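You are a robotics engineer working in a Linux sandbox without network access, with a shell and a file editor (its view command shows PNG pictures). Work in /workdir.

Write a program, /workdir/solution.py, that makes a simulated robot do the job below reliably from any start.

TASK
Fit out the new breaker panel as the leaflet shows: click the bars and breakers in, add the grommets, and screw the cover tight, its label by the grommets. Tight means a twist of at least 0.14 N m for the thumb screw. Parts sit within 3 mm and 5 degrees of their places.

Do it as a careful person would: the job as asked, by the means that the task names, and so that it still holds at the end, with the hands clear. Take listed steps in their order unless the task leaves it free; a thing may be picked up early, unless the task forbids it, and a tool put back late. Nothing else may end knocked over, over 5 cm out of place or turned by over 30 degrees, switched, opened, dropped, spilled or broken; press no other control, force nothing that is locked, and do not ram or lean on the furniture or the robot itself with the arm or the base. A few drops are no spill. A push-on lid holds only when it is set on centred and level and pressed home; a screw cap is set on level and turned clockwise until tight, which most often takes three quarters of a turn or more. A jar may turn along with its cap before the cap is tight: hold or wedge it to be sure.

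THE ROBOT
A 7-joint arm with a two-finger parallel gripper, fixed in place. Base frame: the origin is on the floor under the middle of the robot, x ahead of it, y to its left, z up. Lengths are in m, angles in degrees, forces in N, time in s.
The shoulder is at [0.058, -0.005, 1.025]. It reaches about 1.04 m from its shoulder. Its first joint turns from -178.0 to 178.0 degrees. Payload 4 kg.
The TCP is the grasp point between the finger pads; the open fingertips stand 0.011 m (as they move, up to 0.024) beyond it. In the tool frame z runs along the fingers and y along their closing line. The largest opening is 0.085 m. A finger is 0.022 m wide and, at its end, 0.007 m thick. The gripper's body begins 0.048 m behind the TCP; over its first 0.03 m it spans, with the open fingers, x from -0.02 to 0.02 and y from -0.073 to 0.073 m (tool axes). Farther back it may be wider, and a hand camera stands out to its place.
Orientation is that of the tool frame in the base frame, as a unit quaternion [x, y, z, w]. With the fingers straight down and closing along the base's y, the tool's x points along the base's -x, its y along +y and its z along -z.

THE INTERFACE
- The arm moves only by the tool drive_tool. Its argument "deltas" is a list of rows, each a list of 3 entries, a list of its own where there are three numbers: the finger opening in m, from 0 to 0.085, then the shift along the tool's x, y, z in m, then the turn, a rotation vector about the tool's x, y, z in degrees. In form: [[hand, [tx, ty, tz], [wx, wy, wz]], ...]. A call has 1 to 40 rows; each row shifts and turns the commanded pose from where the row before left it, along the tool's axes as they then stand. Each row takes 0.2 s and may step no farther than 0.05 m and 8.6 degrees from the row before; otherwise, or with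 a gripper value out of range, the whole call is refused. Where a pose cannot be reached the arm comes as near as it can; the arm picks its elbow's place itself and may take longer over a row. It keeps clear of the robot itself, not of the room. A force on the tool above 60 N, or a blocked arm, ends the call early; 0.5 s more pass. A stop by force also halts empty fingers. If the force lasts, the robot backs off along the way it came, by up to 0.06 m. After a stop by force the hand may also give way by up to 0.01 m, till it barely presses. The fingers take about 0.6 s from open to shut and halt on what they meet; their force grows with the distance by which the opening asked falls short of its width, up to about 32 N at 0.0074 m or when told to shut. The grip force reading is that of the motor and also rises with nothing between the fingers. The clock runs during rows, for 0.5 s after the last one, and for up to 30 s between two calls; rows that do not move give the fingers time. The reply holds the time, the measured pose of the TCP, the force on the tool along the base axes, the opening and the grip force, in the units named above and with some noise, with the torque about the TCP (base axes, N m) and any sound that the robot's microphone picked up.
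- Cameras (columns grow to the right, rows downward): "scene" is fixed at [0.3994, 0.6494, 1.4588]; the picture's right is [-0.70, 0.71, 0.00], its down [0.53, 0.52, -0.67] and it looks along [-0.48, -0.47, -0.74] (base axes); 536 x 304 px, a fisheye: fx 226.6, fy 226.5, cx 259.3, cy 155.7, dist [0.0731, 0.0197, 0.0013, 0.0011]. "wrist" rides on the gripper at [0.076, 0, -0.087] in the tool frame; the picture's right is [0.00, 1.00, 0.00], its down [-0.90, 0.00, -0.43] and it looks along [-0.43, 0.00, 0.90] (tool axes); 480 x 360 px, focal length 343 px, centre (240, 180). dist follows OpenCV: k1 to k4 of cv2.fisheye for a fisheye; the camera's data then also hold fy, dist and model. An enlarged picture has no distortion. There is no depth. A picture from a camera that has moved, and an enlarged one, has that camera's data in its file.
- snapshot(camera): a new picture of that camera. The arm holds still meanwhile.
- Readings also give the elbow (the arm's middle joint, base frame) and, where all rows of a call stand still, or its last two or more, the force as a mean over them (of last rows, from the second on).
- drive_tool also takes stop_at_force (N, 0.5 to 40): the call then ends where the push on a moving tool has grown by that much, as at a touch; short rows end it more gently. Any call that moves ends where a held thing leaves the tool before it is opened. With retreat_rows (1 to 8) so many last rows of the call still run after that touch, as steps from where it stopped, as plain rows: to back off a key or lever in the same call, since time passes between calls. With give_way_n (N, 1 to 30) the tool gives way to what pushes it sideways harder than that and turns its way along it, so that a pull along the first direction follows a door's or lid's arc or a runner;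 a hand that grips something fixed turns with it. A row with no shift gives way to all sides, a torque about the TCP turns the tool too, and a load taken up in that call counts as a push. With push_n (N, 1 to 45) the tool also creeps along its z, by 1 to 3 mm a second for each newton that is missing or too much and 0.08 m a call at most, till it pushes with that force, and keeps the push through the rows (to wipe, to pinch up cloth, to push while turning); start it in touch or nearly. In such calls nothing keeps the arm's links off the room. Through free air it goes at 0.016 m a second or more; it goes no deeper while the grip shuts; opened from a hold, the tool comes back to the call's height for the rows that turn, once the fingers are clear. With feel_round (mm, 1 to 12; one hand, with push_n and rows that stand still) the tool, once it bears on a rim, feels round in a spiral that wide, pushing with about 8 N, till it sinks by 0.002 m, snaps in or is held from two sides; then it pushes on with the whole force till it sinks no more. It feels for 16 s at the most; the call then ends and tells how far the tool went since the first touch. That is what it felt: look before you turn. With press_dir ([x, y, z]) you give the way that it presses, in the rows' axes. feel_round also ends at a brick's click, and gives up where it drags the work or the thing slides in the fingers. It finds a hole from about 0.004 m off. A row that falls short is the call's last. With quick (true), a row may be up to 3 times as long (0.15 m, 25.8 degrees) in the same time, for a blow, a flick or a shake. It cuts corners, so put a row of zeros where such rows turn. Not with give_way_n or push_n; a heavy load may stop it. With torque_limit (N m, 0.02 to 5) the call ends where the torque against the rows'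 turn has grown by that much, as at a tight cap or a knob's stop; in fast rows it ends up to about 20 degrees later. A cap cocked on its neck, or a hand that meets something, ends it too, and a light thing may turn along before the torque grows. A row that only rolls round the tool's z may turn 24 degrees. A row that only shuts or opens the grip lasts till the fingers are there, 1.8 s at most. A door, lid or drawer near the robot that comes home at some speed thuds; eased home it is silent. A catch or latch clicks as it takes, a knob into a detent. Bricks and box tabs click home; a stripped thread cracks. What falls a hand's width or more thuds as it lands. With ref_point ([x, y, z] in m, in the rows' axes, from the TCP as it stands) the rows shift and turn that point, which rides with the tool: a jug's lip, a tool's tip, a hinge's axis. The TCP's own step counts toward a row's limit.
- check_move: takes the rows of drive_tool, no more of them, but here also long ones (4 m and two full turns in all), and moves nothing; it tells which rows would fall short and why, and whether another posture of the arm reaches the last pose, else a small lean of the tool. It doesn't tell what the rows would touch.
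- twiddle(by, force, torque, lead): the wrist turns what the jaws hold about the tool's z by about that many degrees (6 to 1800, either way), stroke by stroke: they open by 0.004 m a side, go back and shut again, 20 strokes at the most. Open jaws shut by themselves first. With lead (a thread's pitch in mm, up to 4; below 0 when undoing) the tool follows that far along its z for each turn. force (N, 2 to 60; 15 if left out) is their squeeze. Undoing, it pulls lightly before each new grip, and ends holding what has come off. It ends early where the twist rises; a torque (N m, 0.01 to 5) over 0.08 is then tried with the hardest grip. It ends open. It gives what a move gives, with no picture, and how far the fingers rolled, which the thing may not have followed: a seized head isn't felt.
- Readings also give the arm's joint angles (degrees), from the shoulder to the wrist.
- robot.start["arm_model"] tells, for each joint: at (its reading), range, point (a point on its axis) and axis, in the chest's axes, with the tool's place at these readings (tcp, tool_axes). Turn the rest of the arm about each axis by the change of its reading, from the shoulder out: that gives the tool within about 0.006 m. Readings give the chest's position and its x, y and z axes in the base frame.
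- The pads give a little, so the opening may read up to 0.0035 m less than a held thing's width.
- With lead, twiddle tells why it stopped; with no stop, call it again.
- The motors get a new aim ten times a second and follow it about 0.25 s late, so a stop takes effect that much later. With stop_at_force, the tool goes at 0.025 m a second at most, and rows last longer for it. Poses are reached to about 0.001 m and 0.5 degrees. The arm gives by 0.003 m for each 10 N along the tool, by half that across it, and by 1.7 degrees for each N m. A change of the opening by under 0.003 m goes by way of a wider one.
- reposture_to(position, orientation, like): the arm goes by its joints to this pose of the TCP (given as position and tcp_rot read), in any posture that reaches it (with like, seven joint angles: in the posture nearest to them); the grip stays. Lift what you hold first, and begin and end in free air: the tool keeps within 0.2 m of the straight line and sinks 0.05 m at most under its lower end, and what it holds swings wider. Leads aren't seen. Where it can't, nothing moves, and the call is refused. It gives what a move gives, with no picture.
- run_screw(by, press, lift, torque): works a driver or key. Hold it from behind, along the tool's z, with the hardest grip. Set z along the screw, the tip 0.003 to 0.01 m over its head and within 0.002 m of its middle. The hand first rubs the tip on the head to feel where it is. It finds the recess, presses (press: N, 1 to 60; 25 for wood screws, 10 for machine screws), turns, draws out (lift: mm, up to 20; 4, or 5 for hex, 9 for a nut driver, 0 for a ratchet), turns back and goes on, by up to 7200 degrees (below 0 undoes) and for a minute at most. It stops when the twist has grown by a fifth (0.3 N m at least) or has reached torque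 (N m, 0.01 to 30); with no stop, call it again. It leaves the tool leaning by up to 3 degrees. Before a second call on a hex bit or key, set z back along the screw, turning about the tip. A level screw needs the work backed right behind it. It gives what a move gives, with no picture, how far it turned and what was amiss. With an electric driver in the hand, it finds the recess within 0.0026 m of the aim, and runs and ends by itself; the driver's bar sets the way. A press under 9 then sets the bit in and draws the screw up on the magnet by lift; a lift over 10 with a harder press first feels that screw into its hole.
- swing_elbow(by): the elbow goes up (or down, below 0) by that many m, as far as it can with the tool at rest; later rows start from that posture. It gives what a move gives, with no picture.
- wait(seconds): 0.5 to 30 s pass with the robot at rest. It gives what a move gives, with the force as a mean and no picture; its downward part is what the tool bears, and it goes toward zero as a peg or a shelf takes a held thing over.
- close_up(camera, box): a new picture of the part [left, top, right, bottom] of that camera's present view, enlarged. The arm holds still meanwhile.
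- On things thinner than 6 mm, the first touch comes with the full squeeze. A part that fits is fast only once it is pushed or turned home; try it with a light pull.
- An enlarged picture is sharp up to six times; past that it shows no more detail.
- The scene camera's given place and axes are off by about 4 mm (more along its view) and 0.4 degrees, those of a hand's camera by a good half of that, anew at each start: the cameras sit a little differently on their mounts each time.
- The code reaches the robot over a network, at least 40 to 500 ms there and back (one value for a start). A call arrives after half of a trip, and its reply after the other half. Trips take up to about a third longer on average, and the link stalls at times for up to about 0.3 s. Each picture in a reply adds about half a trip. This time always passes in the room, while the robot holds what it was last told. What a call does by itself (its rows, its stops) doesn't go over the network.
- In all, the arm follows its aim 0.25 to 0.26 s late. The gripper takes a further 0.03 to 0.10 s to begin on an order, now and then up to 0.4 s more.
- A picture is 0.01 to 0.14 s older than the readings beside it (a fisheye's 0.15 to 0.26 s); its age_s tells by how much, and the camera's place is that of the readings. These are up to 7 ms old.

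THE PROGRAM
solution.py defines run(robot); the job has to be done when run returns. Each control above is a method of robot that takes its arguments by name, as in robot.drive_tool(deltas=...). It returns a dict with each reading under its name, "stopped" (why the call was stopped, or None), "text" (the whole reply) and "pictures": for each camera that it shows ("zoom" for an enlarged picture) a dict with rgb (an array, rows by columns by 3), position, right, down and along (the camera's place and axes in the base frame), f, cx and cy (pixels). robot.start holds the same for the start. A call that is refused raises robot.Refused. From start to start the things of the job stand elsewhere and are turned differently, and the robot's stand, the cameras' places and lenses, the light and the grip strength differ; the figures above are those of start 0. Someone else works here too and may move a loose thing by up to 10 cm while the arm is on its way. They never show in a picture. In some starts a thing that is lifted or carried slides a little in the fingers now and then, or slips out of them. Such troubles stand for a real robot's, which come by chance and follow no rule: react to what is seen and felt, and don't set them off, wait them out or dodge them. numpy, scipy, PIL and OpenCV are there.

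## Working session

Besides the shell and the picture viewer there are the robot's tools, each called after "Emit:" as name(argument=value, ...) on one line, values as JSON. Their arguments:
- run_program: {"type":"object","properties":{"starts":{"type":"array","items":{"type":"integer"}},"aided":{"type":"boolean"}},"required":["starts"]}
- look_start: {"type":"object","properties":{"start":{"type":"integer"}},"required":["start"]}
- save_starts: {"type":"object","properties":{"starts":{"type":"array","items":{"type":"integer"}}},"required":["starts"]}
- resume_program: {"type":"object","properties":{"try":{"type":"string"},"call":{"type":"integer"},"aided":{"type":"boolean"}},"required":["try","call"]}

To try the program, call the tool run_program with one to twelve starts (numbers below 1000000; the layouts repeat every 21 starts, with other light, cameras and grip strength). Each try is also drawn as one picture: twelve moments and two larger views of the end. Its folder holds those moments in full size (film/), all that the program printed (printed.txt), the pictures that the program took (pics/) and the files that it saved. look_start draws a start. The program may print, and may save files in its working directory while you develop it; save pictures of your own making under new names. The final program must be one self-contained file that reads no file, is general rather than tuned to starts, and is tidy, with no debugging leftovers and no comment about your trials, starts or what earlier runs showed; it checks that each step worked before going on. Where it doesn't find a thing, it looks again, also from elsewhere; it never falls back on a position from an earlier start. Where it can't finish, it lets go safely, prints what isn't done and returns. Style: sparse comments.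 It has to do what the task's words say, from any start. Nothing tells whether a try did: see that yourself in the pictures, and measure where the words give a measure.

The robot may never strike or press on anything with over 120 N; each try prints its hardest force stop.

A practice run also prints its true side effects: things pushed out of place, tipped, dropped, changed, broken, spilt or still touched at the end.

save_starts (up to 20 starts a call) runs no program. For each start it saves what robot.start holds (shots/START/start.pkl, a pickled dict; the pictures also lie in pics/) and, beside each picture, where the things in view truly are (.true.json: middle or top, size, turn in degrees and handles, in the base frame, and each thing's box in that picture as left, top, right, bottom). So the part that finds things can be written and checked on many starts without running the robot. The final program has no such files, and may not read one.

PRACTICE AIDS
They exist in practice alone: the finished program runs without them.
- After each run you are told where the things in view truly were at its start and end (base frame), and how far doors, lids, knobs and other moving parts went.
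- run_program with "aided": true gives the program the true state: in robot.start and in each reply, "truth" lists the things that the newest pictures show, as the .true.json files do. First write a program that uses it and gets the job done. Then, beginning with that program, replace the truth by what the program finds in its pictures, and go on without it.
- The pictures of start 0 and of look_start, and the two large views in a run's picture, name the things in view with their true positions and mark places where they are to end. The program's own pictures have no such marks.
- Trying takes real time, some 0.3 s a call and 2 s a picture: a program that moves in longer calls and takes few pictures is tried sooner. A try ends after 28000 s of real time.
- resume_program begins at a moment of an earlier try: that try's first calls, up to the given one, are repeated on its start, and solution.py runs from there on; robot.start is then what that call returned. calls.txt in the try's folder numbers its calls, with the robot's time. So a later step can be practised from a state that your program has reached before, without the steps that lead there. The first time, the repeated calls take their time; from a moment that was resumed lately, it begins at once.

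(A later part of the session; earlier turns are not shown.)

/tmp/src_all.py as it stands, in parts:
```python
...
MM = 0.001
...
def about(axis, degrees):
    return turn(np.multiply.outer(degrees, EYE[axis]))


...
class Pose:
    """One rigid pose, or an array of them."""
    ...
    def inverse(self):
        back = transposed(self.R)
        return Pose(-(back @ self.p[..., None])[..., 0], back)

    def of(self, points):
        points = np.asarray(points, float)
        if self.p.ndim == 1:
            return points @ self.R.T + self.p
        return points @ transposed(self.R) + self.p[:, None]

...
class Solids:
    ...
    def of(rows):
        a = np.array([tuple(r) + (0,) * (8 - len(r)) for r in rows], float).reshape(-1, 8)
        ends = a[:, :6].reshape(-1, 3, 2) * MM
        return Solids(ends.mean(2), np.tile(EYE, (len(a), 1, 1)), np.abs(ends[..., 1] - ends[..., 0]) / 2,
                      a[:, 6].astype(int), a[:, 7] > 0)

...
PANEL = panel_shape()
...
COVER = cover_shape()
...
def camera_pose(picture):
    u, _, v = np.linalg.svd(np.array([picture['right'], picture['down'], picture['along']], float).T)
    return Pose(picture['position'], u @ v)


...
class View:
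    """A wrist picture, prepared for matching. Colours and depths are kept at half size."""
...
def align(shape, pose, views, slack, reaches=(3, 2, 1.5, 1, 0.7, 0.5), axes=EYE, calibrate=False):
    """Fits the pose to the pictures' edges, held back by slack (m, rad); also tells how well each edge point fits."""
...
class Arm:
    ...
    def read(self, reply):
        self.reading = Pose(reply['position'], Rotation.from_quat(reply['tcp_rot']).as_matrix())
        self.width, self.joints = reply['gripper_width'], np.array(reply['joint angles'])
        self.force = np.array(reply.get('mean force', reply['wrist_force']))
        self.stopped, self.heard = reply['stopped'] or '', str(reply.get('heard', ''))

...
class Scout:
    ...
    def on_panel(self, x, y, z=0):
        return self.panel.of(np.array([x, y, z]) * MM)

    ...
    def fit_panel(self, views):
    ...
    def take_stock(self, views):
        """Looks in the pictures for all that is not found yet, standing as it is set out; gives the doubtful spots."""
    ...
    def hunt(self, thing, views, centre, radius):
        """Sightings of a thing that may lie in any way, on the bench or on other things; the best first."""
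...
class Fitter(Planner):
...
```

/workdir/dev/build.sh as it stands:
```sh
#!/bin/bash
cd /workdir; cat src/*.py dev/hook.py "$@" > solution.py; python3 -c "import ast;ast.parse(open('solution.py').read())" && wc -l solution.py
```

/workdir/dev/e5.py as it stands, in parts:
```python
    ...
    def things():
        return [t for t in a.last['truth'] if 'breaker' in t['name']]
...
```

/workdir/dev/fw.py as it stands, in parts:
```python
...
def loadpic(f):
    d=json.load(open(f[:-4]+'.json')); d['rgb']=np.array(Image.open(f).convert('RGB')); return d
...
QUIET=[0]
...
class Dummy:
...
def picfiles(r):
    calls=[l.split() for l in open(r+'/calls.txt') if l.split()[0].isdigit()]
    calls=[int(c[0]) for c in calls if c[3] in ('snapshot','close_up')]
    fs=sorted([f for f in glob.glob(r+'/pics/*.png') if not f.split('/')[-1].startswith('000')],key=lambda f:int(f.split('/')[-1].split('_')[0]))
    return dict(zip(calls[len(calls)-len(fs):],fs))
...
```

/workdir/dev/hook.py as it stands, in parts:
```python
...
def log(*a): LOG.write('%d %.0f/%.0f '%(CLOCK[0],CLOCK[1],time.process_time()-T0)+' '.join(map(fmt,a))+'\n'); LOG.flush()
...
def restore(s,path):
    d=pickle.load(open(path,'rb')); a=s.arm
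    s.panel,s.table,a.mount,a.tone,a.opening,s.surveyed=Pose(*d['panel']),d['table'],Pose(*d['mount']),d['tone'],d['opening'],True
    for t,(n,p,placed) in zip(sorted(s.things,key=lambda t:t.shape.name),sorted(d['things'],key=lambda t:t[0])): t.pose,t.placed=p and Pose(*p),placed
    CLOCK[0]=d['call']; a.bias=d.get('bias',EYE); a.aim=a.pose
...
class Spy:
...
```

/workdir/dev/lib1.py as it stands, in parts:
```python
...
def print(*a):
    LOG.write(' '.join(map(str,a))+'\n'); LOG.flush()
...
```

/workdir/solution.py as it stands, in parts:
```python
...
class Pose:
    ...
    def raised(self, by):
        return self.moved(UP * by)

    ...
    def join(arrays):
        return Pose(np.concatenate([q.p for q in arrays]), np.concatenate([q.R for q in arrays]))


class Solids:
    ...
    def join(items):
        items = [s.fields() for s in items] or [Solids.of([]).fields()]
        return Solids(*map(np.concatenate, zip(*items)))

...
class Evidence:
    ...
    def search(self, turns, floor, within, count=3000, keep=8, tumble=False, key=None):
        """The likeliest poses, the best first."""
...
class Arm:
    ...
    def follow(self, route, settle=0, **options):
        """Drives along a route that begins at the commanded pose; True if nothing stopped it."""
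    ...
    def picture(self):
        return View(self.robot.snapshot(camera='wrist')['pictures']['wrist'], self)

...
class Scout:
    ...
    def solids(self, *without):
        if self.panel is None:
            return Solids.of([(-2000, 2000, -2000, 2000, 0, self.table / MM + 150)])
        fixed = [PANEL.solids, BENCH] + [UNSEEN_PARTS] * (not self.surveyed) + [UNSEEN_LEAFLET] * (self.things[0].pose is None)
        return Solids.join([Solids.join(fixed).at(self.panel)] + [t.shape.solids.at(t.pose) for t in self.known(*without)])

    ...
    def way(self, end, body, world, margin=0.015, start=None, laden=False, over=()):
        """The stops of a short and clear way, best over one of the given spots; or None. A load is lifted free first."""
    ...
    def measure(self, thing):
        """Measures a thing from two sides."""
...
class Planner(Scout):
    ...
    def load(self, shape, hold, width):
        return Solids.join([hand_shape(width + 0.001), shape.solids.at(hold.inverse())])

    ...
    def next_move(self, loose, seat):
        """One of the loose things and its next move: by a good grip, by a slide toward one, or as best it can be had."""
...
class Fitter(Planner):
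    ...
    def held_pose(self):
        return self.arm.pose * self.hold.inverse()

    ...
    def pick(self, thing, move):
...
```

```bash
cd /workdir && grep -A40 "DROP cover" runs/025_start203/log.txt | grep -v review | cut -c1-220 | head -36; grep -B8 "DROP cover" runs/025_start203/log.txt | grep move | cut -c1-220;  grep -A30 "DROP cover" runs/026_start224/log.txt | grep hunt | head -3;  grep -A30 "DROP cover" runs/018_start49/log.txt | grep hunt | head -3; ls runs/025_start203
```

```text
496 931/268  DROP cover [52.3 -34.8 145.0] 0 thud, thud, thud, thud
497 932/268 MISHAP the cover slipped out of the fingers
502 938/275 
    hunt cover [184.7 -70.7 58.2] [0.256 0.265 -0.930] [93.7 87.4 61.8 67.5 71.3] 9.81 
    hunt cover [184.7 -70.7 58.3] [0.256 0.265 -0.930] [93.8 87.4 61.8 65.5 67.4] 9.87 
    hunt cover [184.7 -70.7 58.3] [0.256 0.265 -0.930] [93.5 87.4 61.8 65.3 67.6] 9.82 
    hunt cover [189.7 -77.1 78.7] [0.257 -0.265 0.929] [68.1 78.3 53.3 64.1 132.6] 9.74
506 950/285 
    hunt cover [184.8 -70.6 57.8] [-0.256 -0.263 -0.930] [90.7 87.5 60.9 71.8 76.7] 9.58 
    hunt cover [184.8 -70.6 57.8] [-0.256 -0.263 -0.930] [90.7 87.5 60.9 71.8 76.7] 9.58 
    hunt cover [189.8 -77.0 78.2] [0.257 -0.264 0.930] [65.2 78.4 54.6 63.3 131.2] 9.44 
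    hunt cover [189.9 -77.1 80.5] [0.273 -0.226 0.935] [46.7 75.9 42.6 38.6 136.8] 7.09
511 966/287  fixture screw strip 0.713 0.932 0.126 0.833 0.403
511 966/296 
    hunt grommet [118.0 -55.0 78.4] [-0.951 0.308 0.031] [70.4 44.5 28.9 38.0 97.6] 2.4 
    hunt grommet [120.6 -55.1 78.4] [-0.948 0.300 0.103] [68.2 44.9 26.1 37.1 102.4] 2.41 
    hunt grommet [123.4 -55.4 77.5] [-0.349 0.353 0.868] [57.0 53.0 16.2 28.1 108.1] 3.93 
    hunt grommet [9.2 48.8 36.7] [-0.793 -0.052 -0.607] [70.6 78.8 49.1 21.9 53.2] 0.787
515 980/316 
    hunt grommet [106.0 -60.8 85.0] [0.568 0.374 0.733] [54.0 55.9 12.1 28.1 121.0] -1.97 
    hunt grommet [101.5 -58.2 76.6] [-0.345 -0.499 0.794] [49.6 52.5 12.1 23.0 123.4] -6.92 
    hunt grommet [104.2 -58.5 77.9] [0.494 -0.601 -0.628] [48.6 53.2 11.2 22.8 105.6] -4.39 
    hunt grommet [107.3 -58.5 80.5] [0.286 0.845 0.451] [47.7 49.7 10.4 21.2 100.0] -0.456
519 1004/346 
    hunt grommet [92.1 -56.6 94.2] [0.142 0.989 0.053] [65.2 13.8 31.6 56.0 191.1] 0.288 
    hunt grommet [92.3 -54.3 92.8] [0.153 0.936 0.317] [66.9 15.3 31.5 46.0 141.1] 0.493 
    hunt grommet [91.9 -56.3 94.1] [-0.160 -0.987 0.023] [63.5 11.1 27.8 44.2 161.3] 0.425 
488 906/266 move cover [-400.0 -25.0 6.6] cost 8.08 w 0.008 hold [-33.5 52.0 29.6] [0.793 0.000 -0.609] lean 52.5 52.5
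    hunt cover [167.0 -42.9 163.1] [-0.997 0.027 0.068] [88.3 86.7 66.6 44.9 65.3] 1.28 
    hunt cover [166.9 -42.9 163.0] [-0.997 0.027 0.067] [90.3 86.3 66.7 43.5 59.9] 1.14 
    hunt cover [337.7 -94.8 91.1] [-0.064 0.860 -0.506] [37.0 39.9 16.8 10.3 55.6] -1.95 
    hunt cover [-348.7 45.8 13.3] [0.002 0.001 1.000] [93.8 97.5 70.1 114.9 137.4] -6.23 
    hunt cover [-348.7 45.8 13.3] [0.002 0.002 1.000] [93.5 97.4 70.1 116.6 141.5] -6.23 
    hunt cover [-348.7 45.8 13.3] [0.002 0.002 1.000] [93.5 97.4 70.1 116.6 141.5] -6.23 
calls.txt
film.png
keep.pkl
log.txt
printed.txt
solution.py
start.pkl
```

```bash
cd /workdir && for r in $(ls runs | cut -c1-3 | uniq); do f=$(ls -d runs/${r}_* | head -1); echo $r $(ls -d runs/${r}_* | wc -l) $(grep -h "for margin in" $f/solution.py); done; cat src/a_geometry.py | sed -n 1,210p
```

```text
002 1
003 1
004 2
005 2
006 1
007 1
008 4
009 1
010 2
011 2
012 9
013 2 for margin in (0.012, 0.008, 0.004):
014 4 for margin in (0.012, 0.008, 0.004):
015 1 for margin in (0.012, 0.008, 0.004):
016 4 for margin in (0.012, 0.008, 0.004):
017 10 for margin in (0.03,) dev my pics runs shots solution.py src start0 (thing.shape is COVER) + (0.014, 0.009, 0.005):
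018 12 for margin in (0.03,) dev my pics runs shots solution.py src start0 (thing.shape is COVER) + (0.014, 0.009, 0.005):
019 12 for margin in (0.03,) dev my pics runs shots solution.py src start0 (thing.shape is COVER) + (0.014, 0.009, 0.005):
025 12 for margin in (0.03,) dev my pics runs shots solution.py src start0 (thing.shape is COVER) + (0.014, 0.009, 0.005):
026 12 for margin in (0.03,) dev my pics runs shots solution.py src start0 (thing.shape is COVER) + (0.014, 0.009, 0.005):
027 12 for margin in (0.03,) dev my pics runs shots solution.py src start0 (thing.shape is COVER) + (0.014, 0.009, 0.005):
028 12 for margin in (0.03,) dev my pics runs shots solution.py src start0 (thing.shape is COVER) + (0.014, 0.009, 0.005):
"""Fits out the bar breaker panel: bars, breakers, grommets, cover, thumb screws."""
import contextlib
import functools
import itertools

import cv2
import numpy as np
from scipy.ndimage import maximum_filter1d
from scipy.spatial.transform import Rotation

MM = 0.001
EYE = np.eye(3)
UP = EYE[2]


# ---------------------------------------------------------------- geometry

def unit(v):
    v = np.asarray(v, float)
    return v / (np.linalg.norm(v, axis=-1, keepdims=True) + 1e-12)


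def turn(vector):
    flat = np.array(vector, float).reshape(-1, 3)
    return (Rotation.from_rotvec(flat, degrees=True).as_matrix() if len(flat) else flat).reshape(np.shape(vector) + (3,))


def about(axis, degrees):
    return turn(np.multiply.outer(degrees, EYE[axis]))


def turn_vector(R):
    return Rotation.from_matrix(R).as_rotvec(degrees=True)


def angle_of(R):
    return np.degrees(np.arccos(np.clip((np.trace(R, axis1=-2, axis2=-1) - 1) / 2, -1, 1)))


def between(a, b):
    return np.degrees(np.arccos(np.clip(np.sum(unit(a) * unit(b), -1), -1, 1)))


def swing(a, b):
    """The least turn that takes direction a to b, as a vector."""
    axis = np.cross(a, b)
    if np.linalg.norm(axis) < 1e-9:
        axis = np.cross(a, EYE[np.argmin(np.abs(a))])
    return unit(axis) * between(a, b)


def plumb(R):
    """The nearest turn whose z points straight down."""
    return turn(swing(R[:, 2], -UP)) @ R


def transposed(R):
    return np.swapaxes(R, -1, -2)


class Pose:
    """One rigid pose, or an array of them."""

    def __init__(self, p=(0, 0, 0), R=EYE):
        self.p, self.R = np.array(p, float), np.array(R, float)

    def __mul__(self, other):
        return Pose(self.p + (self.R @ other.p[..., None])[..., 0], self.R @ other.R)

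    def __getitem__(self, index):
        return Pose(self.p[index], self.R[index])

    def __len__(self):
        return len(self.p)

    def inverse(self):
        back = transposed(self.R)
        return Pose(-(back @ self.p[..., None])[..., 0], back)

    def of(self, points):
        points = np.asarray(points, float)
        if self.p.ndim == 1:
            return points @ self.R.T + self.p
        return points @ transposed(self.R) + self.p[:, None]

    def moved(self, by):
        return Pose(self.p + by, self.R)

    def raised(self, by):
        return self.moved(UP * by)

    def backed(self, by):
        return self.moved(-self.R[..., 2] * by)

    @property
    def yaw(self):
        return np.degrees(np.arctan2(self.R[1, 0], self.R[0, 0]))

    @staticmethod
    def stack(poses):
        return Pose([q.p for q in poses], [q.R for q in poses])

    @staticmethod
    def join(arrays):
        return Pose(np.concatenate([q.p for q in arrays]), np.concatenate([q.R for q in arrays]))


class Solids:
    """Oriented blocks; a round one is a cylinder about its z."""

    def __init__(self, centre, R, half, colour, round_):
        self.centre, self.R, self.half, self.colour, self.round = centre, R, half, colour, round_

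    @staticmethod
    def of(rows):
        a = np.array([tuple(r) + (0,) * (8 - len(r)) for r in rows], float).reshape(-1, 8)
        ends = a[:, :6].reshape(-1, 3, 2) * MM
        return Solids(ends.mean(2), np.tile(EYE, (len(a), 1, 1)), np.abs(ends[..., 1] - ends[..., 0]) / 2,
                      a[:, 6].astype(int), a[:, 7] > 0)

    @staticmethod
    def join(items):
        items = [s.fields() for s in items] or [Solids.of([]).fields()]
        return Solids(*map(np.concatenate, zip(*items)))

    def fields(self):
        return self.centre, self.R, self.half, self.colour, self.round

    def __getitem__(self, index):
        return Solids(*[f[index] for f in self.fields()])

    def __len__(self):
        return len(self.centre)

    def at(self, pose):
        return Solids(pose.of(self.centre), pose.R @ self.R, self.half, self.colour, self.round)

    def corners(self):
        signs = np.array(list(itertools.product((-1, 1), repeat=3)))
        return self.centre[:, None] + (signs * self.half[:, None]) @ transposed(self.R)

    def hull(self):
        """Corners of the blocks and points on the cylinders' rims."""
        rim = np.array([(np.cos(a), np.sin(a), z) for a in np.arange(16) * np.pi / 8 for z in (-1, 1)])
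        rims = [centre + (rim * half) @ R.T for centre, R, half, _, _ in zip(*self[self.round].fields())]
        return np.concatenate([self[~self.round].corners().reshape(-1, 3)] + rims)

    def distances(self, points):
        """Signed distances, points by blocks."""
        q = np.einsum('pbi,bij->pbj', points[:, None] - self.centre, self.R)
        d = np.abs(q) - self.half
        d[:, self.round, :2] = (np.linalg.norm(q[..., :2], axis=-1) - self.half[:, 0])[:, self.round, None]
        return np.linalg.norm(np.maximum(d, 0), axis=-1) + np.minimum(d.max(-1), 0)

    def hit(self, i, origin, rays):
        """How far along each ray block i is met; infinite for a miss."""
        o, v, half = (origin - self.centre[i]) @ self.R[i], rays @ self.R[i] + 1e-12, self.half[i]
        a, b = (-half - o) / v, (half - o) / v
        near, far = np.minimum(a, b), np.maximum(a, b)
        if self.round[i]:
            vv = v[..., 0] ** 2 + v[..., 1] ** 2
            mid = -(v[..., :2] @ o[:2]) / vv
            chord = mid ** 2 - (o[:2] @ o[:2] - half[0] ** 2) / vv
            chord = np.sign(chord) * np.sqrt(np.abs(chord))
            near[..., 0], far[..., 0] = mid - chord, mid + chord
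        near = np.maximum(np.maximum(near[..., 0], near[..., 1]), near[..., 2])
        far = np.minimum(np.minimum(far[..., 0], far[..., 1]), far[..., 2])
        return np.where((near < far) & (far > 0), near, np.inf)

    def blocks(self, eye, points, slack):
        """Which points are hidden from the eye."""
        hidden = np.zeros(len(points), bool)
        if len(points):
            rays, far = unit(points - eye), np.linalg.norm(points - eye, axis=1)
            along = (self.centre - eye) @ rays.T
            aside = np.sum((self.centre - eye) ** 2, 1)[:, None] - along ** 2
            for i in np.nonzero((aside < np.sum(self.half ** 2, 1)[:, None]).any(1))[0]:
                hidden |= self.hit(i, eye, rays) < far - slack
        return hidden


def gaps(body, poses, world, limit=0.03):
    """The gap between each block of the body and the world at each pose, up to limit; below 0 they overlap."""
    result = np.full((len(poses), len(body)), limit)
    extent = (np.abs(world.R) @ world.half[..., None])[..., 0] + limit
    world_low, world_high = world.centre - extent, world.centre + extent
    for first in range(0, len(poses), 400):
        part = poses[first:first + 400]
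        centres, axes = part.of(body.centre), part.R[:, None] @ body.R
        extent = (np.abs(axes) @ body.half[..., None])[..., 0]
        low, high = centres - extent, centres + extent
        k, j = np.nonzero(((low.min(0)[:, None] < world_high) & (high.max(0)[:, None] > world_low)).all(-1))
        n, pair = np.nonzero(((low[:, k] < world_high[j]) & (high[:, k] > world_low[j])).all(-1))
        k, j = k[pair], j[pair]
        t, a, b = np.einsum('ni,nij->nj', centres[n, k] - world.centre[j], world.R[j]), world.half[j], body.half[k]
        C = transposed(world.R[j]) @ axes[n, k]
        A = np.abs(C)
        gap = np.maximum((np.abs(t) - a - np.einsum('nij,nj->ni', A, b)).max(1),
                         (np.abs(np.einsum('ni,nij->nj', t, C)) - b - np.einsum('ni,nij->nj', a, A)).max(1))
        n, k, t, a, b, C, A, gap = [x[gap < limit] for x in (n, k, t, a, b, C, A, gap)]
        for i in range(3):
            u, v = (i + 1) % 3, (i + 2) % 3
            length = np.sqrt(np.maximum(1 - C[:, i] ** 2, 1e-4))
            apart = np.abs(t[:, v, None] * C[:, u] - t[:, u, None] * C[:, v]) - a[:, u, None] * A[:, v] - a[:, v, None] * A[:, u] \
                - b[:, [1, 2, 0]] * A[:, i][:, [2, 0, 1]] - b[:, [2, 0, 1]] * A[:, i][:, [1, 2, 0]]
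            gap = np.maximum(gap, np.where(length > 0.05, apart / length, -1).max(1))
        np.minimum.at(result, (first + n, k), gap)
    return result

grep: runs/002_start1/solution.py: No such file or directory
```

```bash
cd /workdir && sed -n 58,100p dev/fw.py; cat dev/x5.py | head -30; grep -n "def align" -A62 src/c_vision.py; grep -n "class View" -A22 src/c_vision.py
```

```text
    out=[]; f=open(r+'/keep.pkl','rb'); pf=picfiles(r)
    while True:
        try: d=pickle.load(f)
        except EOFError: return out
        d['run']=r; d['file']=pf.get(d['call']); out.append(d)
def job_from(d,n=None):
    s=Fitter(Dummy(0)); a=s.arm
    s.panel,s.table,a.mount,a.tone,a.opening,a.width,s.surveyed=Pose(*d['panel']),d['table'],Pose(*d['mount']),d['tone'],d['opening'],d['width'],True
    a.gain=d.get("gain",1); a.shoulder,a.upper,a.fore,a.wrist=d['arm']; a.lens=Pose(*d['lens']); a.reading=Pose(*d['tool']); a.bias=d.get('bias',EYE); a.aim=a.pose
    for t,(n,p,placed) in zip(sorted(s.things,key=lambda t:t.shape.name),sorted(d['things'],key=lambda t:t[0])): t.pose,t.placed=p and Pose(*p),placed
    return s
def view_of(d,s=None):
    s=s or job_from(d); return View(loadpic(d['file']),s.arm)
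def ortho2(view,pose,origin,u,v,ulim,vlim,k=8):
    U,V=np.meshgrid(np.arange(ulim[0],ulim[1],1/k),np.arange(vlim[1],vlim[0],-1/k))
    P=(np.array(origin)+U[...,None]*np.array(u)+V[...,None]*np.array(v))*MM
    px=view.project(pose.of(P.reshape(-1,3)))[0].reshape(U.shape+(2,)).astype(np.float32)
    im=cv2.remap(view.rgb,px,None,cv2.INTER_CUBIC)
    for x in range(int(np.ceil(ulim[0]/5)*5),int(ulim[1]),5):
        cv2.line(im,(int((x-ulim[0])*k),0),(int((x-ulim[0])*k),10 if x%10==0 else 5),(255,0,255))
        if x%10==0: cv2.putText(im,str(x),(int((x-ulim[0])*k)+2,18),0,.35,(255,0,255))
    for y in range(int(np.ceil(vlim[0]/5)*5),int(vlim[1]),5):
        cv2.line(im,(0,int((vlim[1]-y)*k)),(10,int((vlim[1]-y)*k)),(255,0,255)); cv2.putText(im,str(y),(12,int((vlim[1]-y)*k)+3),0,.35,(255,0,255))
    return im
def run(robot):
    s=Fitter(Spy(robot)); arm=s.arm
    try:
        s.fit_out(); print('done')
    except Exception as e:
        log(traceback.format_exc()); print('failed',e)
    try:
        seat=s.seats[16]
        if seat.thing and seat.thing.fast and s.held is None:
            th=seat.thing; seated=th.pose; hold,begin,end=s.strokes(th,seated)
            T=lambda a: seated*Pose(R=about(2,a))*hold
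            arm.opening=0.028
            s.travel(T(begin).raised(0.03)); arm.move(T(begin),step=0.008); arm.home_in(T(begin)); arm.grip(0); a=begin
            log('EXP grip force',arm.robot.last['grip_force'])
            for lim in (0.1,0.14,0.18,0.22,0.26,0.32,0.4):
                arm.move(T(a-28),angle=4,torque_limit=lim); b=(seated.inverse()*arm.pose*hold.inverse()).yaw
                log('EXP',lim,(a-b)%360,arm.stopped[:200],arm.heard); a=b
            arm.grip(0.028); arm.move(T(a+60)); arm.move(T(a+120),settle=1)
            if hold.R[2,2]<-0.99:
                for tq in (0.15,0.25):
                    r=arm.read(arm.robot.twiddle(by=120,torque=tq,lead=0.8)); log('EXP twiddle',tq,r['text'].replace('\n',' | ')[:420])
            arm.aim=arm.pose; arm.opening=0.035; arm.move(arm.aim.raised(0.04),step=0.01)
        s.look_twice(s.on_panel(0,0,60),0.36)
    except Exception as e:
        log(traceback.format_exc())
191:def align(shape, pose, views, slack, reaches=(3, 2, 1.5, 1, 0.7, 0.5), axes=EYE, calibrate=False):
192-    """Fits the pose to the pictures' edges, held back by slack (m, rad); also tells how well each edge point fits."""
193-    outlines = [(view, view.outline(shape, pose)) for view in views]
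194-    outlines = [(view, rows) for view, rows in outlines if len(rows) > 3]
195-    if not outlines:
196-        return pose, np.zeros(1)
197-    arm = views[0].arm
198-    prior = np.diag(np.r_[slack, (0.003,) * 3 + (0.005,) * 6 if calibrate else ()] ** -2.0)
199-    for part in np.s_[:3, :3], np.s_[3:6, 3:6]:
200-        prior[part] = axes @ prior[part] @ axes.T
201-    total = np.zeros(len(prior))
202-    if calibrate:
203-        total[6:] = np.r_[arm.mount.p, np.radians(turn_vector([arm.mount.R, arm.bias])).ravel()]
204-    for reach in np.array(reaches) * MM:
205-        H, g, fits = prior, prior @ total, []
206-        middle = pose.of(shape.middle)
207-        for view, rows in outlines:
208-            points, normals, strength, grain = view.match(rows, pose, reach)
209-            eye = view.pose
210-            miss = np.sum(normals * (points - eye.p), 1)
211-            J = np.c_[normals, np.cross(points - middle, normals)]
212-            if calibrate:
213-                J = np.c_[J, -normals @ eye.R, -np.cross(points - eye.p, normals) @ eye.R,
214-                          -np.cross(points - view.tool.p, normals)]
215-            weights = strength ** 2 / (1 + (miss / np.maximum(0.7 * reach, 0.6 * grain)) ** 2) ** 2 / (grain + 0.0005) ** 2
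216-            H, g = H + J.T * weights @ J, g + J.T @ (weights * miss)
217-            fits.append(np.minimum(2.2 * strength, 1) * np.exp(-0.5 * (miss / (0.7 * grain + 0.0004)) ** 2))
218-        step = -np.linalg.solve(H, g)
219-        total += step
220-        R = turn(np.degrees(step[3:6]))
221-        pose = Pose(middle + step[:3] + R @ (pose.p - middle), R @ pose.R)
222-        if calibrate:
223-            arm.mount = arm.mount * Pose(step[6:9], turn(np.degrees(step[9:12])))
224-            arm.bias = turn(np.degrees(step[12:])) @ arm.bias
225-    return pose, np.concatenate(fits)
226-
227-
228-class Evidence:
229-    """Scores many poses of one shape against some pictures; its rivals differ from it in colour alone."""
230-
231-    def __init__(self, shape, views, random, rivals=()):
232-        self.shape, self.views, self.random, self.clutter = shape, views, random, 1.0 * (shape.radius > 0.04)
233-        self.gains = [np.array([view.gain(c) for c in shape.colours]) for view in views]
234-        self.rivals = [Evidence(other, views, random) for other in rivals]
235-
236-    def pixels(self, view, seen, points):
237-        q = points.astype(np.float32) @ transposed(seen.R).astype(np.float32) + seen.p[:, None].astype(np.float32)
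238-        scale = np.float32(view.f / 2) / np.maximum(q[..., 2], np.float32(0.01))
239-        height, width = view.depth.shape
240-        u = np.clip(q[..., 0] * scale + np.float32(view.centre[0] / 2 + 0.25), 0, width - 1).astype(np.int32)
241-        v = np.clip(q[..., 1] * scale + np.float32(view.centre[1] / 2 + 0.25), 0, height - 1).astype(np.int32)
242-        index = v * width + u
243-        return index, q[..., 2] < view.depth.ravel()[index] + np.float32(0.003), q
244-
245-    def terms(self, poses, count=None):
246-        """Colour evidence, area seen, edge evidence, edge length seen and the plain area that shows edges.
247-        With a count, only so many points are used, and no edges that known things explain."""
248-        shape = self.shape
249-        skin, edges = shape.skin[:count], shape.edges[:count]
250-        layer = 2 * np.searchsorted(shape.colours, skin[:, 7]) + (poses.R[:, 2] @ skin[:, 3:6].T < 0.6)
251-        share = skin[:, 6] * shape.skin[:, 6].sum() / skin[:, 6].sum()
252-        result = np.zeros((5, len(poses)))
253-        for view, gains in zip(self.views, self.gains):
54:class View:
55-    """A wrist picture, prepared for matching. Colours and depths are kept at half size."""
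56-
57-    def __init__(self, picture, arm):
58-        self.arm, self.tool, self.rgb = arm, arm.reading, cv2.convertScaleAbs(picture['rgb'], alpha=arm.gain)
59-        self.lens = self.tool.inverse() * camera_pose(picture)
60-        self.f, self.centre = picture['f'], np.array([picture['cx'], picture['cy']]) - 0.5
61-        self.size = np.array(self.rgb.shape[1::-1])
62-        self.fingers = hand_shape(arm.width)[:8].at(arm.pose)
63-        self.field = cv2.resize(edge_field(self.rgb, 0.7), None, fx=0.5, fy=0.5, interpolation=cv2.INTER_AREA)
64-        self.busy = np.linalg.norm(self.field, axis=2).ravel()
65-        tones = tones_of(cv2.resize(self.rgb, None, fx=0.5, fy=0.5, interpolation=cv2.INTER_AREA))
66-        self.tone = table_tone(tones, arm.tone)
67-        odds = np.zeros((OTHER + 1, 2) + tones.shape[:2], np.float32)
68-        tones = np.moveaxis(tones - self.tone, -1, 0).copy()
69-        for colour, side, share, *row in TONES:
70-            z = sum(((tones[i] - row[i]) / row[i + 3]) ** 2 for i in range(3))
71-            z = np.square(1 / (1 + z / 9))
72-            odds[int(colour), int(side)] += share / np.prod(row[3:]) * z * z * z
73-        self.odds = (odds / odds.sum((0, 1))).astype(np.float16)
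74-        self.depth = self.expected = self.fresh = self.grey = self.world = None
75-
76-    @property
```

```bash
cd /workdir && cat > dev/t94.py <<'EOF'
exec(open('/workdir/dev/fw.py').read())
QUIET[0]=1
r='/workdir/runs/028_start245'; pf=picfiles(r)
s=Fitter(Dummy(14)); a=s.arm
first=loadpic(r+'/pics/000_wrist.png'); a.gain=max(1.0,120/max(np.percentile(first['rgb'].mean(2),75),10))
def view(c,w=0.085):
    pic=loadpic(pf[c]); a.reading=camera_pose(pic)*a.lens.inverse(); a.width=w; return View(pic,a)
v=view(4); pose,fit=s.fit_panel([v]); print(fit); a.tone=v.tone
views=[view(c) for c in (4,6,8,10,12,14)]; s.panel=pose
for reaches in ((10, 7, 5, 4, 3, 3), (3, 2, 1.5, 1, 0.7, 0.5, 0.5)):
    pose, fit = align(PANEL, s.panel, views, (0.01, 0.01, 0.003, 0.002, 0.002, 0.1), reaches, calibrate=True)
    s.panel = Pose(pose.p, about(2, pose.yaw))
s.table, a.tone = s.panel.p[2] - 0.0004, np.median([view.tone for view in views], 0)
print(fit.mean(),s.panel.p,s.panel.yaw)
views+=[view(c) for c in range(16,29,2)]
s.take_stock(views); s.surveyed=True
for t in s.things: print(t.shape.name,None if t.pose is None else s.panel.inverse().of(t.middle)/MM)
for seat in s.seats[:15]:
    t=next(t for t in s.things if t.shape is seat.shape and not t.placed); t.pose,t.placed,t.fast=s.panel*Pose(seat.spot),True,seat.clicks
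cover=s.things[1]
def state(s,call): return dict(panel=(s.panel.p,s.panel.R),table=s.table,mount=(s.arm.mount.p,s.arm.mount.R),tone=s.arm.tone,gain=s.arm.gain,bias=s.arm.bias,lens=(s.arm.lens.p,s.arm.lens.R),width=s.arm.width,opening=s.arm.opening,
    arm=(s.arm.shoulder,s.arm.upper,s.arm.fore,s.arm.wrist),tool=(s.arm.reading.p,s.arm.reading.R),things=[(t.shape.name,None if t.pose is None else (t.pose.p,t.pose.R),t.placed) for t in s.things],call=call)
for name,cs in (('before',(546,548)),('after',(565,567))):
    c=cover.middle if name=='before' else s.on_panel(100,-30,60); cover.pose=None
    found=s.hunt(cover,[view(c_) for c_ in cs],c,0.2)
    for f in found[:3]: print(name,s.panel.inverse().of(f.pose.of(COVER.middle))/MM,(s.panel.inverse()*f.pose).R.ravel(),f.fit,f.merit,f.sound)
    cover.pose=found[0].pose
    pickle.dump(state(s,cs[1]),open(f'/workdir/my/s245_{name}.pkl','wb'))
EOF
OMP_NUM_THREADS=1 timeout 500 python3 -u dev/t94.py
```

```text
0.7535799347065723
0.8569950362984428 [0.77 0.06 0.74] -44.971892497011225
leaflet [-34.28 245.05 135.19]
cover [341.1    7.1   25.04]
screw strip [  95.2 -205.1    7.6]
double breaker [-331.36 -195.86   34.6 ]
red breaker [-235.55   27.55   34.6 ]
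red breaker [-433.78   60.73   34.6 ]
red breaker [-351.83  -72.     34.6 ]
blue breaker [-331.41  131.7    34.6 ]
blue breaker [-202.61  -63.63   34.6 ]
blue breaker [-295.57  -60.72   34.6 ]
yellow breaker [-218.01  105.33   34.6 ]
yellow breaker [-439.51 -167.08   34.6 ]
main breaker [-228.47 -149.82   34.6 ]
ground bar [ -82.75 -184.46    6.6 ]
neutral bar [ -24.17 -245.07    6.6 ]
grommet [  18.  -124.2   11.6]
grommet [ -35.28 -107.23   11.6 ]
grommet [ 193.73 -151.68   11.6 ]
thumb screw [  31.15 -180.8    12.78]
thumb screw [  72.81 -205.22   15.47]
thumb screw [ 118.91 -205.2    15.34]
thumb screw [ 258.92 -166.59   13.38]
cover rest [ 315.26 -187.99    8.6 ]
cover rest None
before [336.17 -41.53  21.66] [ 1.   -0.09  0.01  0.09  0.99 -0.09 -0.    0.09  1.  ] 0.927377750615311 1.0860215561314988 True
before [336.17 -41.52  21.65] [ 1.   -0.09  0.01  0.09  0.99 -0.09 -0.    0.09  1.  ] 0.9267122091853774 1.0811395637331613 True
before [336.16 -41.53  21.63] [ 1.   -0.09  0.01  0.09  0.99 -0.09  0.    0.09  1.  ] 0.9268402715061052 1.07823110710736 True
after [126.6  -46.96  71.5 ] [-1.   -0.05 -0.02 -0.06  0.96  0.29 -0.    0.29 -0.96] 0.9330782393580846 0.7391273891805218 True
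after [126.71 -46.96  71.5 ] [-1.   -0.05 -0.02 -0.06  0.96  0.29  0.    0.29 -0.96] 0.9390470275330645 0.7314011974745966 True
after [127.12 -53.36  92.56] [-1.    0.05  0.02 -0.06 -0.96 -0.29  0.   -0.29  0.96] 0.6829591710786721 0.7094393926696302 True
```

Emit:
save_starts(starts=[245])

```text
shots/245: start.pkl, pics/000_scene.true.json, pics/000_wrist.true.json
```

```bash
cd /workdir && ls -d runs/01[3-6]* | tr '\n' ' '; grep -h -A8 "move cover" runs/01[46]*/log.txt | grep -E "move cover|carry|in hand|MISHAP|lower" | cut -c1-190 | head -40; grep -h -B7 "DROP cover" runs/026_start224/log.txt runs/018_start49/log.txt | grep "move cover"
```

```text
runs/013_start0 runs/013_start44 runs/014_start0 runs/014_start1 runs/014_start26 runs/014_start44 runs/015_start1 runs/016_start0 runs/016_start1 runs/016_start10 runs/016_start5 33 88/37 move cover final cost 2.07 w 0.006 hold [-12.0 55.0 29.6] [0.609 0.000 -0.793] lean 37.6 37.5
41 113/38  carry True [0.0 -0.3 -4.4] [0.010 -0.220 -0.030] [0.071 0.218 0.266 0.289 0.289 0.258 0.129 0.118] 
43 114/38  in hand cover [0.397 0.65 0.501 0.604] [2.0 0.1 2.9] [-0.361 -0.093 -0.129]
47 120/38  lower [0.8 -0.0 -1.9] [0.2 1.0 -2.4]  stopped in row 7: the force on the tool changed by
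33 83/37 move cover final cost 1.23 w 0.006 hold [-4.3 55.0 29.9] [0.259 0.000 -0.966] lean 15 15
41 100/37  carry True [-0.1 0.2 -3.9] [0.180 -0.120 -0.030] [0.0738 0.109 0.128 0.128 0.125 0.119 0.118] 
43 100/38  in hand cover [0.487 0.432 0.403 0.705] [-2.6 -0.2 10.1] [0.803 -0.179 0.026]
50 108/38  lower [0.4 0.1 -4.7] [-0.2 -0.1 -2.7]  stopped in row 7: the force on the tool changed by
421 744/159 move cover [-400.0 -25.0 6.6] cost 7.85 w 0.008 hold [-33.5 52.0 29.6] [0.793 0.000 -0.609] lean 52.6 52.5
424 711/83 move cover final cost 0.66 w 0.008 hold [-2.2 52.0 31.1] [0.131 0.000 -0.991] lean 7.69 7.5
```

```bash
cd /workdir && grep -h "move cover" runs/02[5-7]*/log.txt | cut -d' ' -f3- | cut -c1-150 | awk '{print $(NF-1), $NF, $(NF-8)}' | tr '\n' ';'; echo; grep -h "stock leaflet" runs/027*/log.txt | grep True | cut -d' ' -f3- | cut -c1-110
```

```text
31.4 37.5 [-12.0;45.3 45 [-16.1;58.7 60 [-24.6;14.8 15 [-4.8;52 52.5 [-41.4;52.5 52.5 [-33.5;45.1 45 [-16.1;15 15 [-4.3;22.4 22.5 [-6.7;14.9 15 [-4.3;47.7 52.5 [31.9;15.1 15 [-4.8;30 30 [-9.3;60 60 [24.6;23 22.5 [-6.7;52.4 52.5 [-31.9;7.59 7.5 [-2.2;29.9 30 [9.3;7.12 7.5 [2.2;45.4 45 [27.3;7.59 7.5 [-2.2;15.9 15 [-4.0;15.1 15 [-4.3;0.189 0.000115 [0.0;22.5 22.5 [-6.7;60 60 [-26.4;7.49 7.5 [-2.2;7.61 7.5 [-2.2;15.1 15 [-4.3;59.9 60 [35.5;37.6 37.5 [-13.2;37.5 37.5 [-12.0;32.7 37.5 [-12.0;58.6 60 [-24.6;14.9 15 [-4.8;52.6 52.5 [-33.5;41.3 52.5 [17.2;22.8 22.5 [-7.4;45.2 45 [-16.1;44.9 45 [-16.1;14.8 15 [-4.3;22.4 22.5 [-6.7;15 15 [-4.3;47.7 52.5 [31.9;15.1 15 [-4.8;30 30 [-9.3;59.9 60 [24.6;22.9 22.5 [-7.4;44.4 45 [-37.2;29.9 30 [9.3;7.17 7.5 [2.2;45.3 45 [27.3;7.48 7.5 [-2.2;15.9 15 [-4.0;
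 stock leaflet [-8.1 146.8 6.1] 0.987 0.735 0.87 1.08 1.22 -30 True
 stock leaflet [64.9 128.2 6.3] 0.978 0.754 0.889 1.05 1.23 -30 True
 stock leaflet [3.1 168.7 6.1] 0.986 0.721 0.87 1.1 1.39 -30 True
 stock leaflet [21.7 146.7 6.6] 0.971 0.749 0.849 0.982 1.13 -30 True
 stock leaflet [-41.2 180.8 6.1] 0.978 0.653 0.872 1.12 1.39 -30 True
 stock leaflet [31.0 189.6 6.0] 0.986 0.557 0.897 1.01 1.35 -30 True
 stock leaflet [3.1 177.1 6.0] 0.977 0.687 0.854 1.17 1.48 -30 True
 stock leaflet [-33.1 176.3 6.1] 0.985 0.695 0.875 1.1 1.35 -30 True
 stock leaflet [81.7 188.7 6.3] 0.983 0.568 0.88 0.935 1.23 -30 True
 stock leaflet [59.4 139.6 6.3] 0.991 0.72 0.777 1.02 1.19 -30 True
 stock leaflet [103.6 140.2 3.1] 0.588 0.615 0.42 0.21 0.361 -15.3 True
 stock leaflet [34.9 186.6 6.2] 0.974 0.634 0.883 1.04 1.33 -30 True
```

```bash
cd /workdir && python3 - <<'EOF'
import glob,re
rows=[]
for f in sorted(glob.glob('runs/01[89]*/log.txt')+glob.glob('runs/02[5-7]*/log.txt')):
    n=int(f.split('start')[1].split('/')[0]); cur=None
    for l in open(f):
        if 'move cover' in l: cur=l[l.index('hold'):].strip()
        elif cur and ('in hand cover' in l or 'DROP cover' in l):
            rows.append((n%21,n,cur,' '.join(l.split()[2:])[:70])); cur=None
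for r in sorted(rows):
    x=float(re.search(r'hold \[(\S+)',r[2]).group(1))
    if abs(x)>15 or 'DROP' in r[3]: print(*r)
EOF
cat > dev/x9.py <<'EOF'
def run(robot):
    s=Fitter(Spy(robot,'/workdir/shots/245/start.pkl')); restore(s,'/workdir/my/s245_before.pkl'); arm=s.arm
    try:
        for seat in s.seats[:15]:
            seat.thing=min((t for t in s.things if t.shape is seat.shape),key=lambda t:np.linalg.norm(t.pose.p-s.panel.of(seat.spot))); seat.thing.fast=seat.clicks
        cover=s.things[1]; s.measure(cover)
        thing,move=s.next_move([cover],s.seats[15]); s.pick(thing,move)
        stops=s.way(move.target.raised(0.012)*s.hold,s.load(COVER,s.hold,s.width),s.solids(thing),0.03,laden=True)
        route=arm.route(stops,step=0.02,angle=4)
        for i in range(0,len(route)-1,3):
            ok=arm.follow(route[i:i+4],settle=1); r=arm.robot.last
            log('leg',i,ok,s.panel.inverse().of(s.held_pose.p)/MM,(s.panel.inverse()*s.held_pose).R[2],arm.width/MM,arm.force,np.array(r['moment']),r['grip_force'],arm.joints,arm.stopped,arm.heard)
            arm.picture(); arm.robot.snapshot(camera='scene')
            if not ok: break
    except Exception: log(traceback.format_exc())
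EOF
cp solution.py my/solution_028.py; dev/build.sh dev/x9.py
```

```text
0 21 hold [137.5 -3.5 17.7] [0.000 0.707 -0.707] lean 45 45 DROP cover [264.4 -37.7 176.7] 0.034
0 210 hold [24.6 52.0 28.2] [-0.866 0.000 -0.500] lean 60 60 in hand cover 0.902 0.946 [-0.883 0.049 0.516] [-0.243 -0.130 0.007]
0 231 hold [24.6 52.0 28.2] [-0.866 0.000 -0.500] lean 59.9 60 in hand cover 0.856 0.95 [0.883 -0.186 -0.764] [-0.425 0.050 -0.127]
1 43 hold [-35.1 52.0 30.8] [0.793 0.000 -0.609] lean 52.4 52.5 in hand cover 0.253 0.467 [-0.5 0.0 -8.7] [0.1 -1.4 -0.0]
1 211 hold [-31.9 52.0 28.4] [0.793 0.000 -0.609] lean 52.4 52.5 in hand cover 0.286 0.765 [0.5 -0.2 -9.3] [-0.2 -1.9 -0.0]
1 232 hold [-37.2 52.0 28.6] [0.707 0.000 -0.707] lean 44.4 45 in hand cover 0.884 0.932 [-0.238 -0.208 -0.536] [0.068 -0.182 -0.030]
3 213 hold [27.3 52.0 30.0] [-0.707 0.000 -0.707] lean 45.4 45 in hand cover 0.827 0.899 [-0.192 -0.146 -0.159] [0.516 -0.179 -0.036]
3 234 hold [27.3 52.0 30.0] [-0.707 0.000 -0.707] lean 45.3 45 in hand cover 0.694 0.859 [-0.175 -0.122 -0.542] [0.710 -0.249 0.004]
7 49 hold [-2.2 52.0 31.1] [0.131 0.000 -0.991] lean 7.69 7.5 DROP cover [-262.9 33.4 146.6] 0 thud
7 49 hold [-39.0 52.0 27.3] [0.866 0.000 -0.500] lean 59.8 60 in hand cover 0.836 0.873 [0.092 0.041 -0.574] [0.273 -0.029 0.039]
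7 217 hold [-26.4 52.0 29.2] [0.866 0.000 -0.500] lean 60 60 in hand cover 0.405 0.854 [-0.2 0.2 -1.7] [0.853 0.925 0.070]
9 219 hold [35.5 52.0 25.3] [-0.866 0.000 -0.500] lean 59.9 60 in hand cover 0.422 0.874 [0.3 -0.1 -1.4] [-0.912 0.432 -0.039]
12 33 hold [0.0 45.4 22.7] [0.000 0.609 -0.793] lean 40.6 37.5 DROP cover [195.5 -21.3 145.0] 0.059
12 201 hold [-16.1 52.0 30.1] [0.707 0.000 -0.707] lean 45.3 45 in hand cover 0.823 0.882 [0.003 -0.293 -0.343] [-0.299 0.081 -0.032]
12 222 hold [-16.1 52.0 30.1] [0.707 0.000 -0.707] lean 45.2 45 in hand cover 0.825 0.91 [-0.541 0.192 -0.098] [-0.440 -0.043 0.059]
13 34 hold [-24.6 52.0 28.2] [0.866 0.000 -0.500] lean 58.7 60 in hand cover 0.754 0.933 [0.648 -0.303 -0.674] [0.519 0.359 0.111]
13 202 hold [-24.6 52.0 28.2] [0.866 0.000 -0.500] lean 58.7 60 in hand cover 0.167 0.883 [1.0 -0.0 -6.0] [0.101 -0.534 0.067]
13 223 hold [-24.6 52.0 28.2] [0.866 0.000 -0.500] lean 58.6 60 in hand cover 0.196 0.909 [0.6 -0.2 -7.1] [0.650 -0.776 0.117]
14 203 hold [-33.5 52.0 29.6] [0.793 0.000 -0.609] lean 52.5 52.5 DROP cover [52.3 -34.8 145.0] 0 thud, thud, thud, thud
14 224 hold [-33.5 52.0 29.6] [0.793 0.000 -0.609] lean 52.6 52.5 DROP cover [104.6 -32.6 130.8] 0
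14 224 hold [17.2 52.0 27.2] [-0.793 0.000 -0.609] lean 41.3 52.5 in hand cover 0.809 0.916 [-0.1 -0.1 1.5] [-0.373 -0.074 0.058]
15 204 hold [-16.1 52.0 30.1] [0.707 0.000 -0.707] lean 45.1 45 in hand cover 0.857 0.915 [0.018 -0.210 -0.341] [-0.457 -0.148 -0.058]
15 225 hold [-16.1 52.0 30.1] [0.707 0.000 -0.707] lean 44.9 45 in hand cover 0.819 0.907 [-0.318 -0.189 -0.917] [-0.517 -0.244 0.008]
19 124 hold [31.9 52.0 28.4] [-0.793 0.000 -0.609] lean 47.8 52.5 in hand cover 0.462 0.895 [-1.5 -0.3 -0.9] [-1.2 0.1 0.0]
19 208 hold [31.9 52.0 28.4] [-0.793 0.000 -0.609] lean 47.7 52.5 in hand cover 0.592 0.934 [-0.909 -0.148 -0.526] [-0.835 -0.226 0.023]
19 229 hold [31.9 52.0 28.4] [-0.793 0.000 -0.609] lean 47.7 52.5 in hand cover 0.86 0.901 [-0.264 -0.212 0.460] [-0.304 -0.294 0.012]
2273 solution.py
```

Emit:
resume_program(try="028_start245", call=548)

```text
start 245: the program ran to its end; ended at 932 s after 10 calls; force stops 0; side effects: none; picture: runs/030_start245/film.png
truly, at the start (base frame, m): cable grommet middle [0.67, 0.013, 0.752], turned -36.0 degrees; cable grommet middle [0.695, -0.037, 0.752], turned -31.0 degrees; cable grommet middle [0.801, -0.181, 0.752], turned -47.0 degrees; panel cover middle [1.017, -0.172, 0.765], turned -51.0 degrees; neutral bar middle [0.581, -0.092, 0.748], turned 134.0 degrees; ground bar middle [0.582, -0.008, 0.748], turned -28.0 degrees; main breaker middle [0.503, 0.119, 0.775], turned 137.0 degrees; double breaker middle [0.398, 0.159, 0.775], turned 7.0 degrees; breaker middle [0.623, 0.25, 0.775], turned -137.0 degrees; breaker middle [0.582, 0.162, 0.775], turned -113.0 degrees; breaker middle [0.341, 0.256, 0.775], turned -38.0 degrees; breaker middle [0.471, 0.262, 0.775], turned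 -51.0 degrees; breaker middle [0.507, 0.414, 0.775], turned -67.0 degrees; breaker middle [0.629, 0.392, 0.775], turned -74.0 degrees; breaker middle [0.691, 0.293, 0.775], turned 78.0 degrees; breaker middle [0.519, 0.23, 0.775], turned -31.0 degrees
truly, at the end (base frame, m): cable grommet middle [0.648, 0.054, 0.794], turned -45.0 degrees; cable grommet middle [0.705, -0.003, 0.794], turned -45.0 degrees; cable grommet middle [0.761, -0.059, 0.794], turned -45.0 degrees; panel cover middle [0.979, -0.203, 0.761], turned -40.0 degrees; neutral bar middle [0.817, 0.11, 0.78], turned 135.0 degrees; ground bar middle [0.725, 0.018, 0.78], turned -45.0 degrees; main breaker middle [0.704, 0.131, 0.789], turned -45.0 degrees; double breaker middle [0.73, 0.104, 0.789], turned -45.0 degrees; breaker middle [0.751, 0.084, 0.789], turned -45.0 degrees; breaker middle [0.764, 0.071, 0.789], turned -45.0 degrees; breaker middle [0.831, 0.004, 0.789], turned -45.0 degrees; breaker middle [0.791, 0.044, 0.789], turned -45.0 degrees; breaker middle [0.804, 0.03, 0.789], turned -45.0 degrees; breaker middle [0.845, -0.01, 0.789], turned -45.0 degrees; breaker middle [0.777, 0.057, 0.789], turned -45.0 degrees; breaker middle [0.818, 0.017, 0.789], turned -45.0 degrees
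```

```bash
cd /workdir && cat runs/030_start245/log.txt | cut -c1-250; ls runs/030_start245/pics; tail -12 runs/030_start245/calls.txt
```

```text
549 918/0 travel stopped fell short
550 920/0 travel stopped fell short
551 922/0 travel stopped fell short
552 926/0 travel stopped fell short
553 927/1 travel stopped fell short
554 928/1 travel stopped fell short
558 932/1  measure cover 0 0 0 [0.000 0.000 0.000] [0.000 0.000 0.000]
558 932/1 Traceback (most recent call last):
  File "solution.py", line 2264, in run
    cover=s.things[1]; s.measure(cover)
                       ~~~~~~~~~^^^^^^^
  File "solution.py", line 1379, in measure
    raise Mishap(f'the {thing.shape.name} is not where it was')
<run_path>.Mishap: the cover is not where it was

599_wrist.json
599_wrist.png
607_wrist.json
607_wrist.png
609_wrist.json
609_wrist.png
547 915.4 s drive_tool
548 915.4 s snapshot
549 918.4 s drive_tool
550 920.2 s drive_tool
551 922.1 s drive_tool
552 925.6 s drive_tool
553 927.4 s drive_tool
554 928.5 s drive_tool
555 930.7 s drive_tool
556 930.8 s snapshot
557 932.1 s drive_tool
558 932.1 s snapshot
```

```bash
cd /workdir && cat >> dev/hook.py <<'EOF'
def resumed(robot,first,path,filled=15):
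    spy=Spy(robot,first); spy.start=pickle.load(open(first,'rb'))
    s=Fitter(spy); s.arm.read(robot.wait(seconds=0.5)); restore(s,path); s.arm.opening=min(s.arm.width,0.085)
    for seat in s.seats[:filled]:
        seat.thing=min((t for t in s.things if t.shape is seat.shape),key=lambda t:np.linalg.norm(t.pose.p-s.panel.of(seat.spot))); seat.thing.fast=seat.clicks
    return s
EOF
cat > dev/x9.py <<'EOF'
def run(robot):
    s=resumed(robot,'/workdir/shots/245/start.pkl','/workdir/my/s245_before.pkl'); arm=s.arm
    try:
        cover=s.things[1]; s.measure(cover)
        thing,move=s.next_move([cover],s.seats[15]); s.pick(thing,move)
        stops=s.way(move.target.raised(0.012)*s.hold,s.load(COVER,s.hold,s.width),s.solids(thing),0.03,laden=True)
        route=arm.route(stops,step=0.02,angle=4)
        for i in range(0,len(route)-1,3):
            ok=arm.follow(route[i:i+4],settle=1); r=arm.robot.last
            log('leg',i,ok,s.panel.inverse().of(s.held_pose.p)/MM,(s.panel.inverse()*s.held_pose).R[2],arm.width/MM,arm.force,np.array(r['moment']),r['grip_force'],arm.joints,arm.stopped,arm.heard)
            arm.picture(); arm.robot.snapshot(camera='scene')
            if not ok: break
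    except Exception: log(traceback.format_exc())
EOF
dev/build.sh dev/x9.py
```

```text
2277 solution.py
```

Emit:
resume_program(try="028_start245", call=548)

```text
start 245: the program ran to its end; ended at 931 s after 14 calls; force stops 0; side effects: sub cover is still touched; picture: runs/031_start245/film.png
truly, at the start (base frame, m): cable grommet middle [0.67, 0.013, 0.752], turned -36.0 degrees; cable grommet middle [0.695, -0.037, 0.752], turned -31.0 degrees; cable grommet middle [0.801, -0.181, 0.752], turned -47.0 degrees; panel cover middle [1.017, -0.172, 0.765], turned -51.0 degrees; neutral bar middle [0.581, -0.092, 0.748], turned 134.0 degrees; ground bar middle [0.582, -0.008, 0.748], turned -28.0 degrees; main breaker middle [0.503, 0.119, 0.775], turned 137.0 degrees; double breaker middle [0.398, 0.159, 0.775], turned 7.0 degrees; breaker middle [0.623, 0.25, 0.775], turned -137.0 degrees; breaker middle [0.582, 0.162, 0.775], turned -113.0 degrees; breaker middle [0.341, 0.256, 0.775], turned -38.0 degrees; breaker middle [0.471, 0.262, 0.775], turned -51.0 degrees; breaker middle [0.507, 0.414, 0.775], turned -67.0 degrees; breaker middle [0.629, 0.392, 0.775], turned -74.0 degrees; breaker middle [0.691, 0.293, 0.775], turned 78.0 degrees; breaker middle [0.519, 0.23, 0.775], turned -31.0 degrees
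truly, at the end (base frame, m): cable grommet middle [0.648, 0.054, 0.794], turned -45.0 degrees; cable grommet middle [0.705, -0.003, 0.794], turned -45.0 degrees; cable grommet middle [0.761, -0.059, 0.794], turned -45.0 degrees; panel cover middle [0.967, -0.204, 0.765], turned -40.0 degrees; neutral bar middle [0.817, 0.11, 0.78], turned 135.0 degrees; ground bar middle [0.725, 0.018, 0.78], turned -45.0 degrees; main breaker middle [0.704, 0.131, 0.789], turned -45.0 degrees; double breaker middle [0.73, 0.104, 0.789], turned -45.0 degrees; breaker middle [0.751, 0.084, 0.789], turned -45.0 degrees; breaker middle [0.764, 0.071, 0.789], turned -45.0 degrees; breaker middle [0.831, 0.004, 0.789], turned -45.0 degrees; breaker middle [0.791, 0.044, 0.789], turned -45.0 degrees; breaker middle [0.804, 0.03, 0.789], turned -45.0 degrees; breaker middle [0.845, -0.01, 0.789], turned -45.0 degrees; breaker middle [0.777, 0.057, 0.789], turned -45.0 degrees; breaker middle [0.818, 0.017, 0.789], turned -45.0 degrees
```

```bash
cd /workdir && r=$(ls -d runs/* | tail -1); echo $r; cat $r/log.txt | cut -c1-250; ls $r/pics | grep png | tr '\n' ' '
```

```text
runs/031_start245
552 920/0  measure cover 0.944 0.985 0.797 [0.075 -0.119 0.050] [0.069 0.016 -0.008]
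552 920/1 move cover [-400.0 -25.0 6.6] cost 8.27 w 0.008 hold [-35.1 52.0 30.8] [0.793 0.000 -0.609] lean 52.7 52.5
554 923/2  inspect cover 0.902 0.982 0.786 [0.034 0.073 0.000] 0.0315
554 923/2  twins 1.42 1.42
558 928/2  grip 8.2 [-0.895 0.825 -0.627] [-0.590 0.300 -0.070]
559 930/2 leg 0 False [327.7 -49.7 13.3] [-0.048 0.059 0.997] 8.2 [0.4 -0.5 -3.4] [0.240 0.020 0.040] 33.1 [4.4 85.2 31.7 19.3 6.1 39.9 -57.3] stopped in row 4: the arm was blocked; the commanded pose is now the measured one 
600_wrist.png 603_wrist.png 605_wrist.png 607_wrist.png 613_wrist.png 614_scene.png 
```

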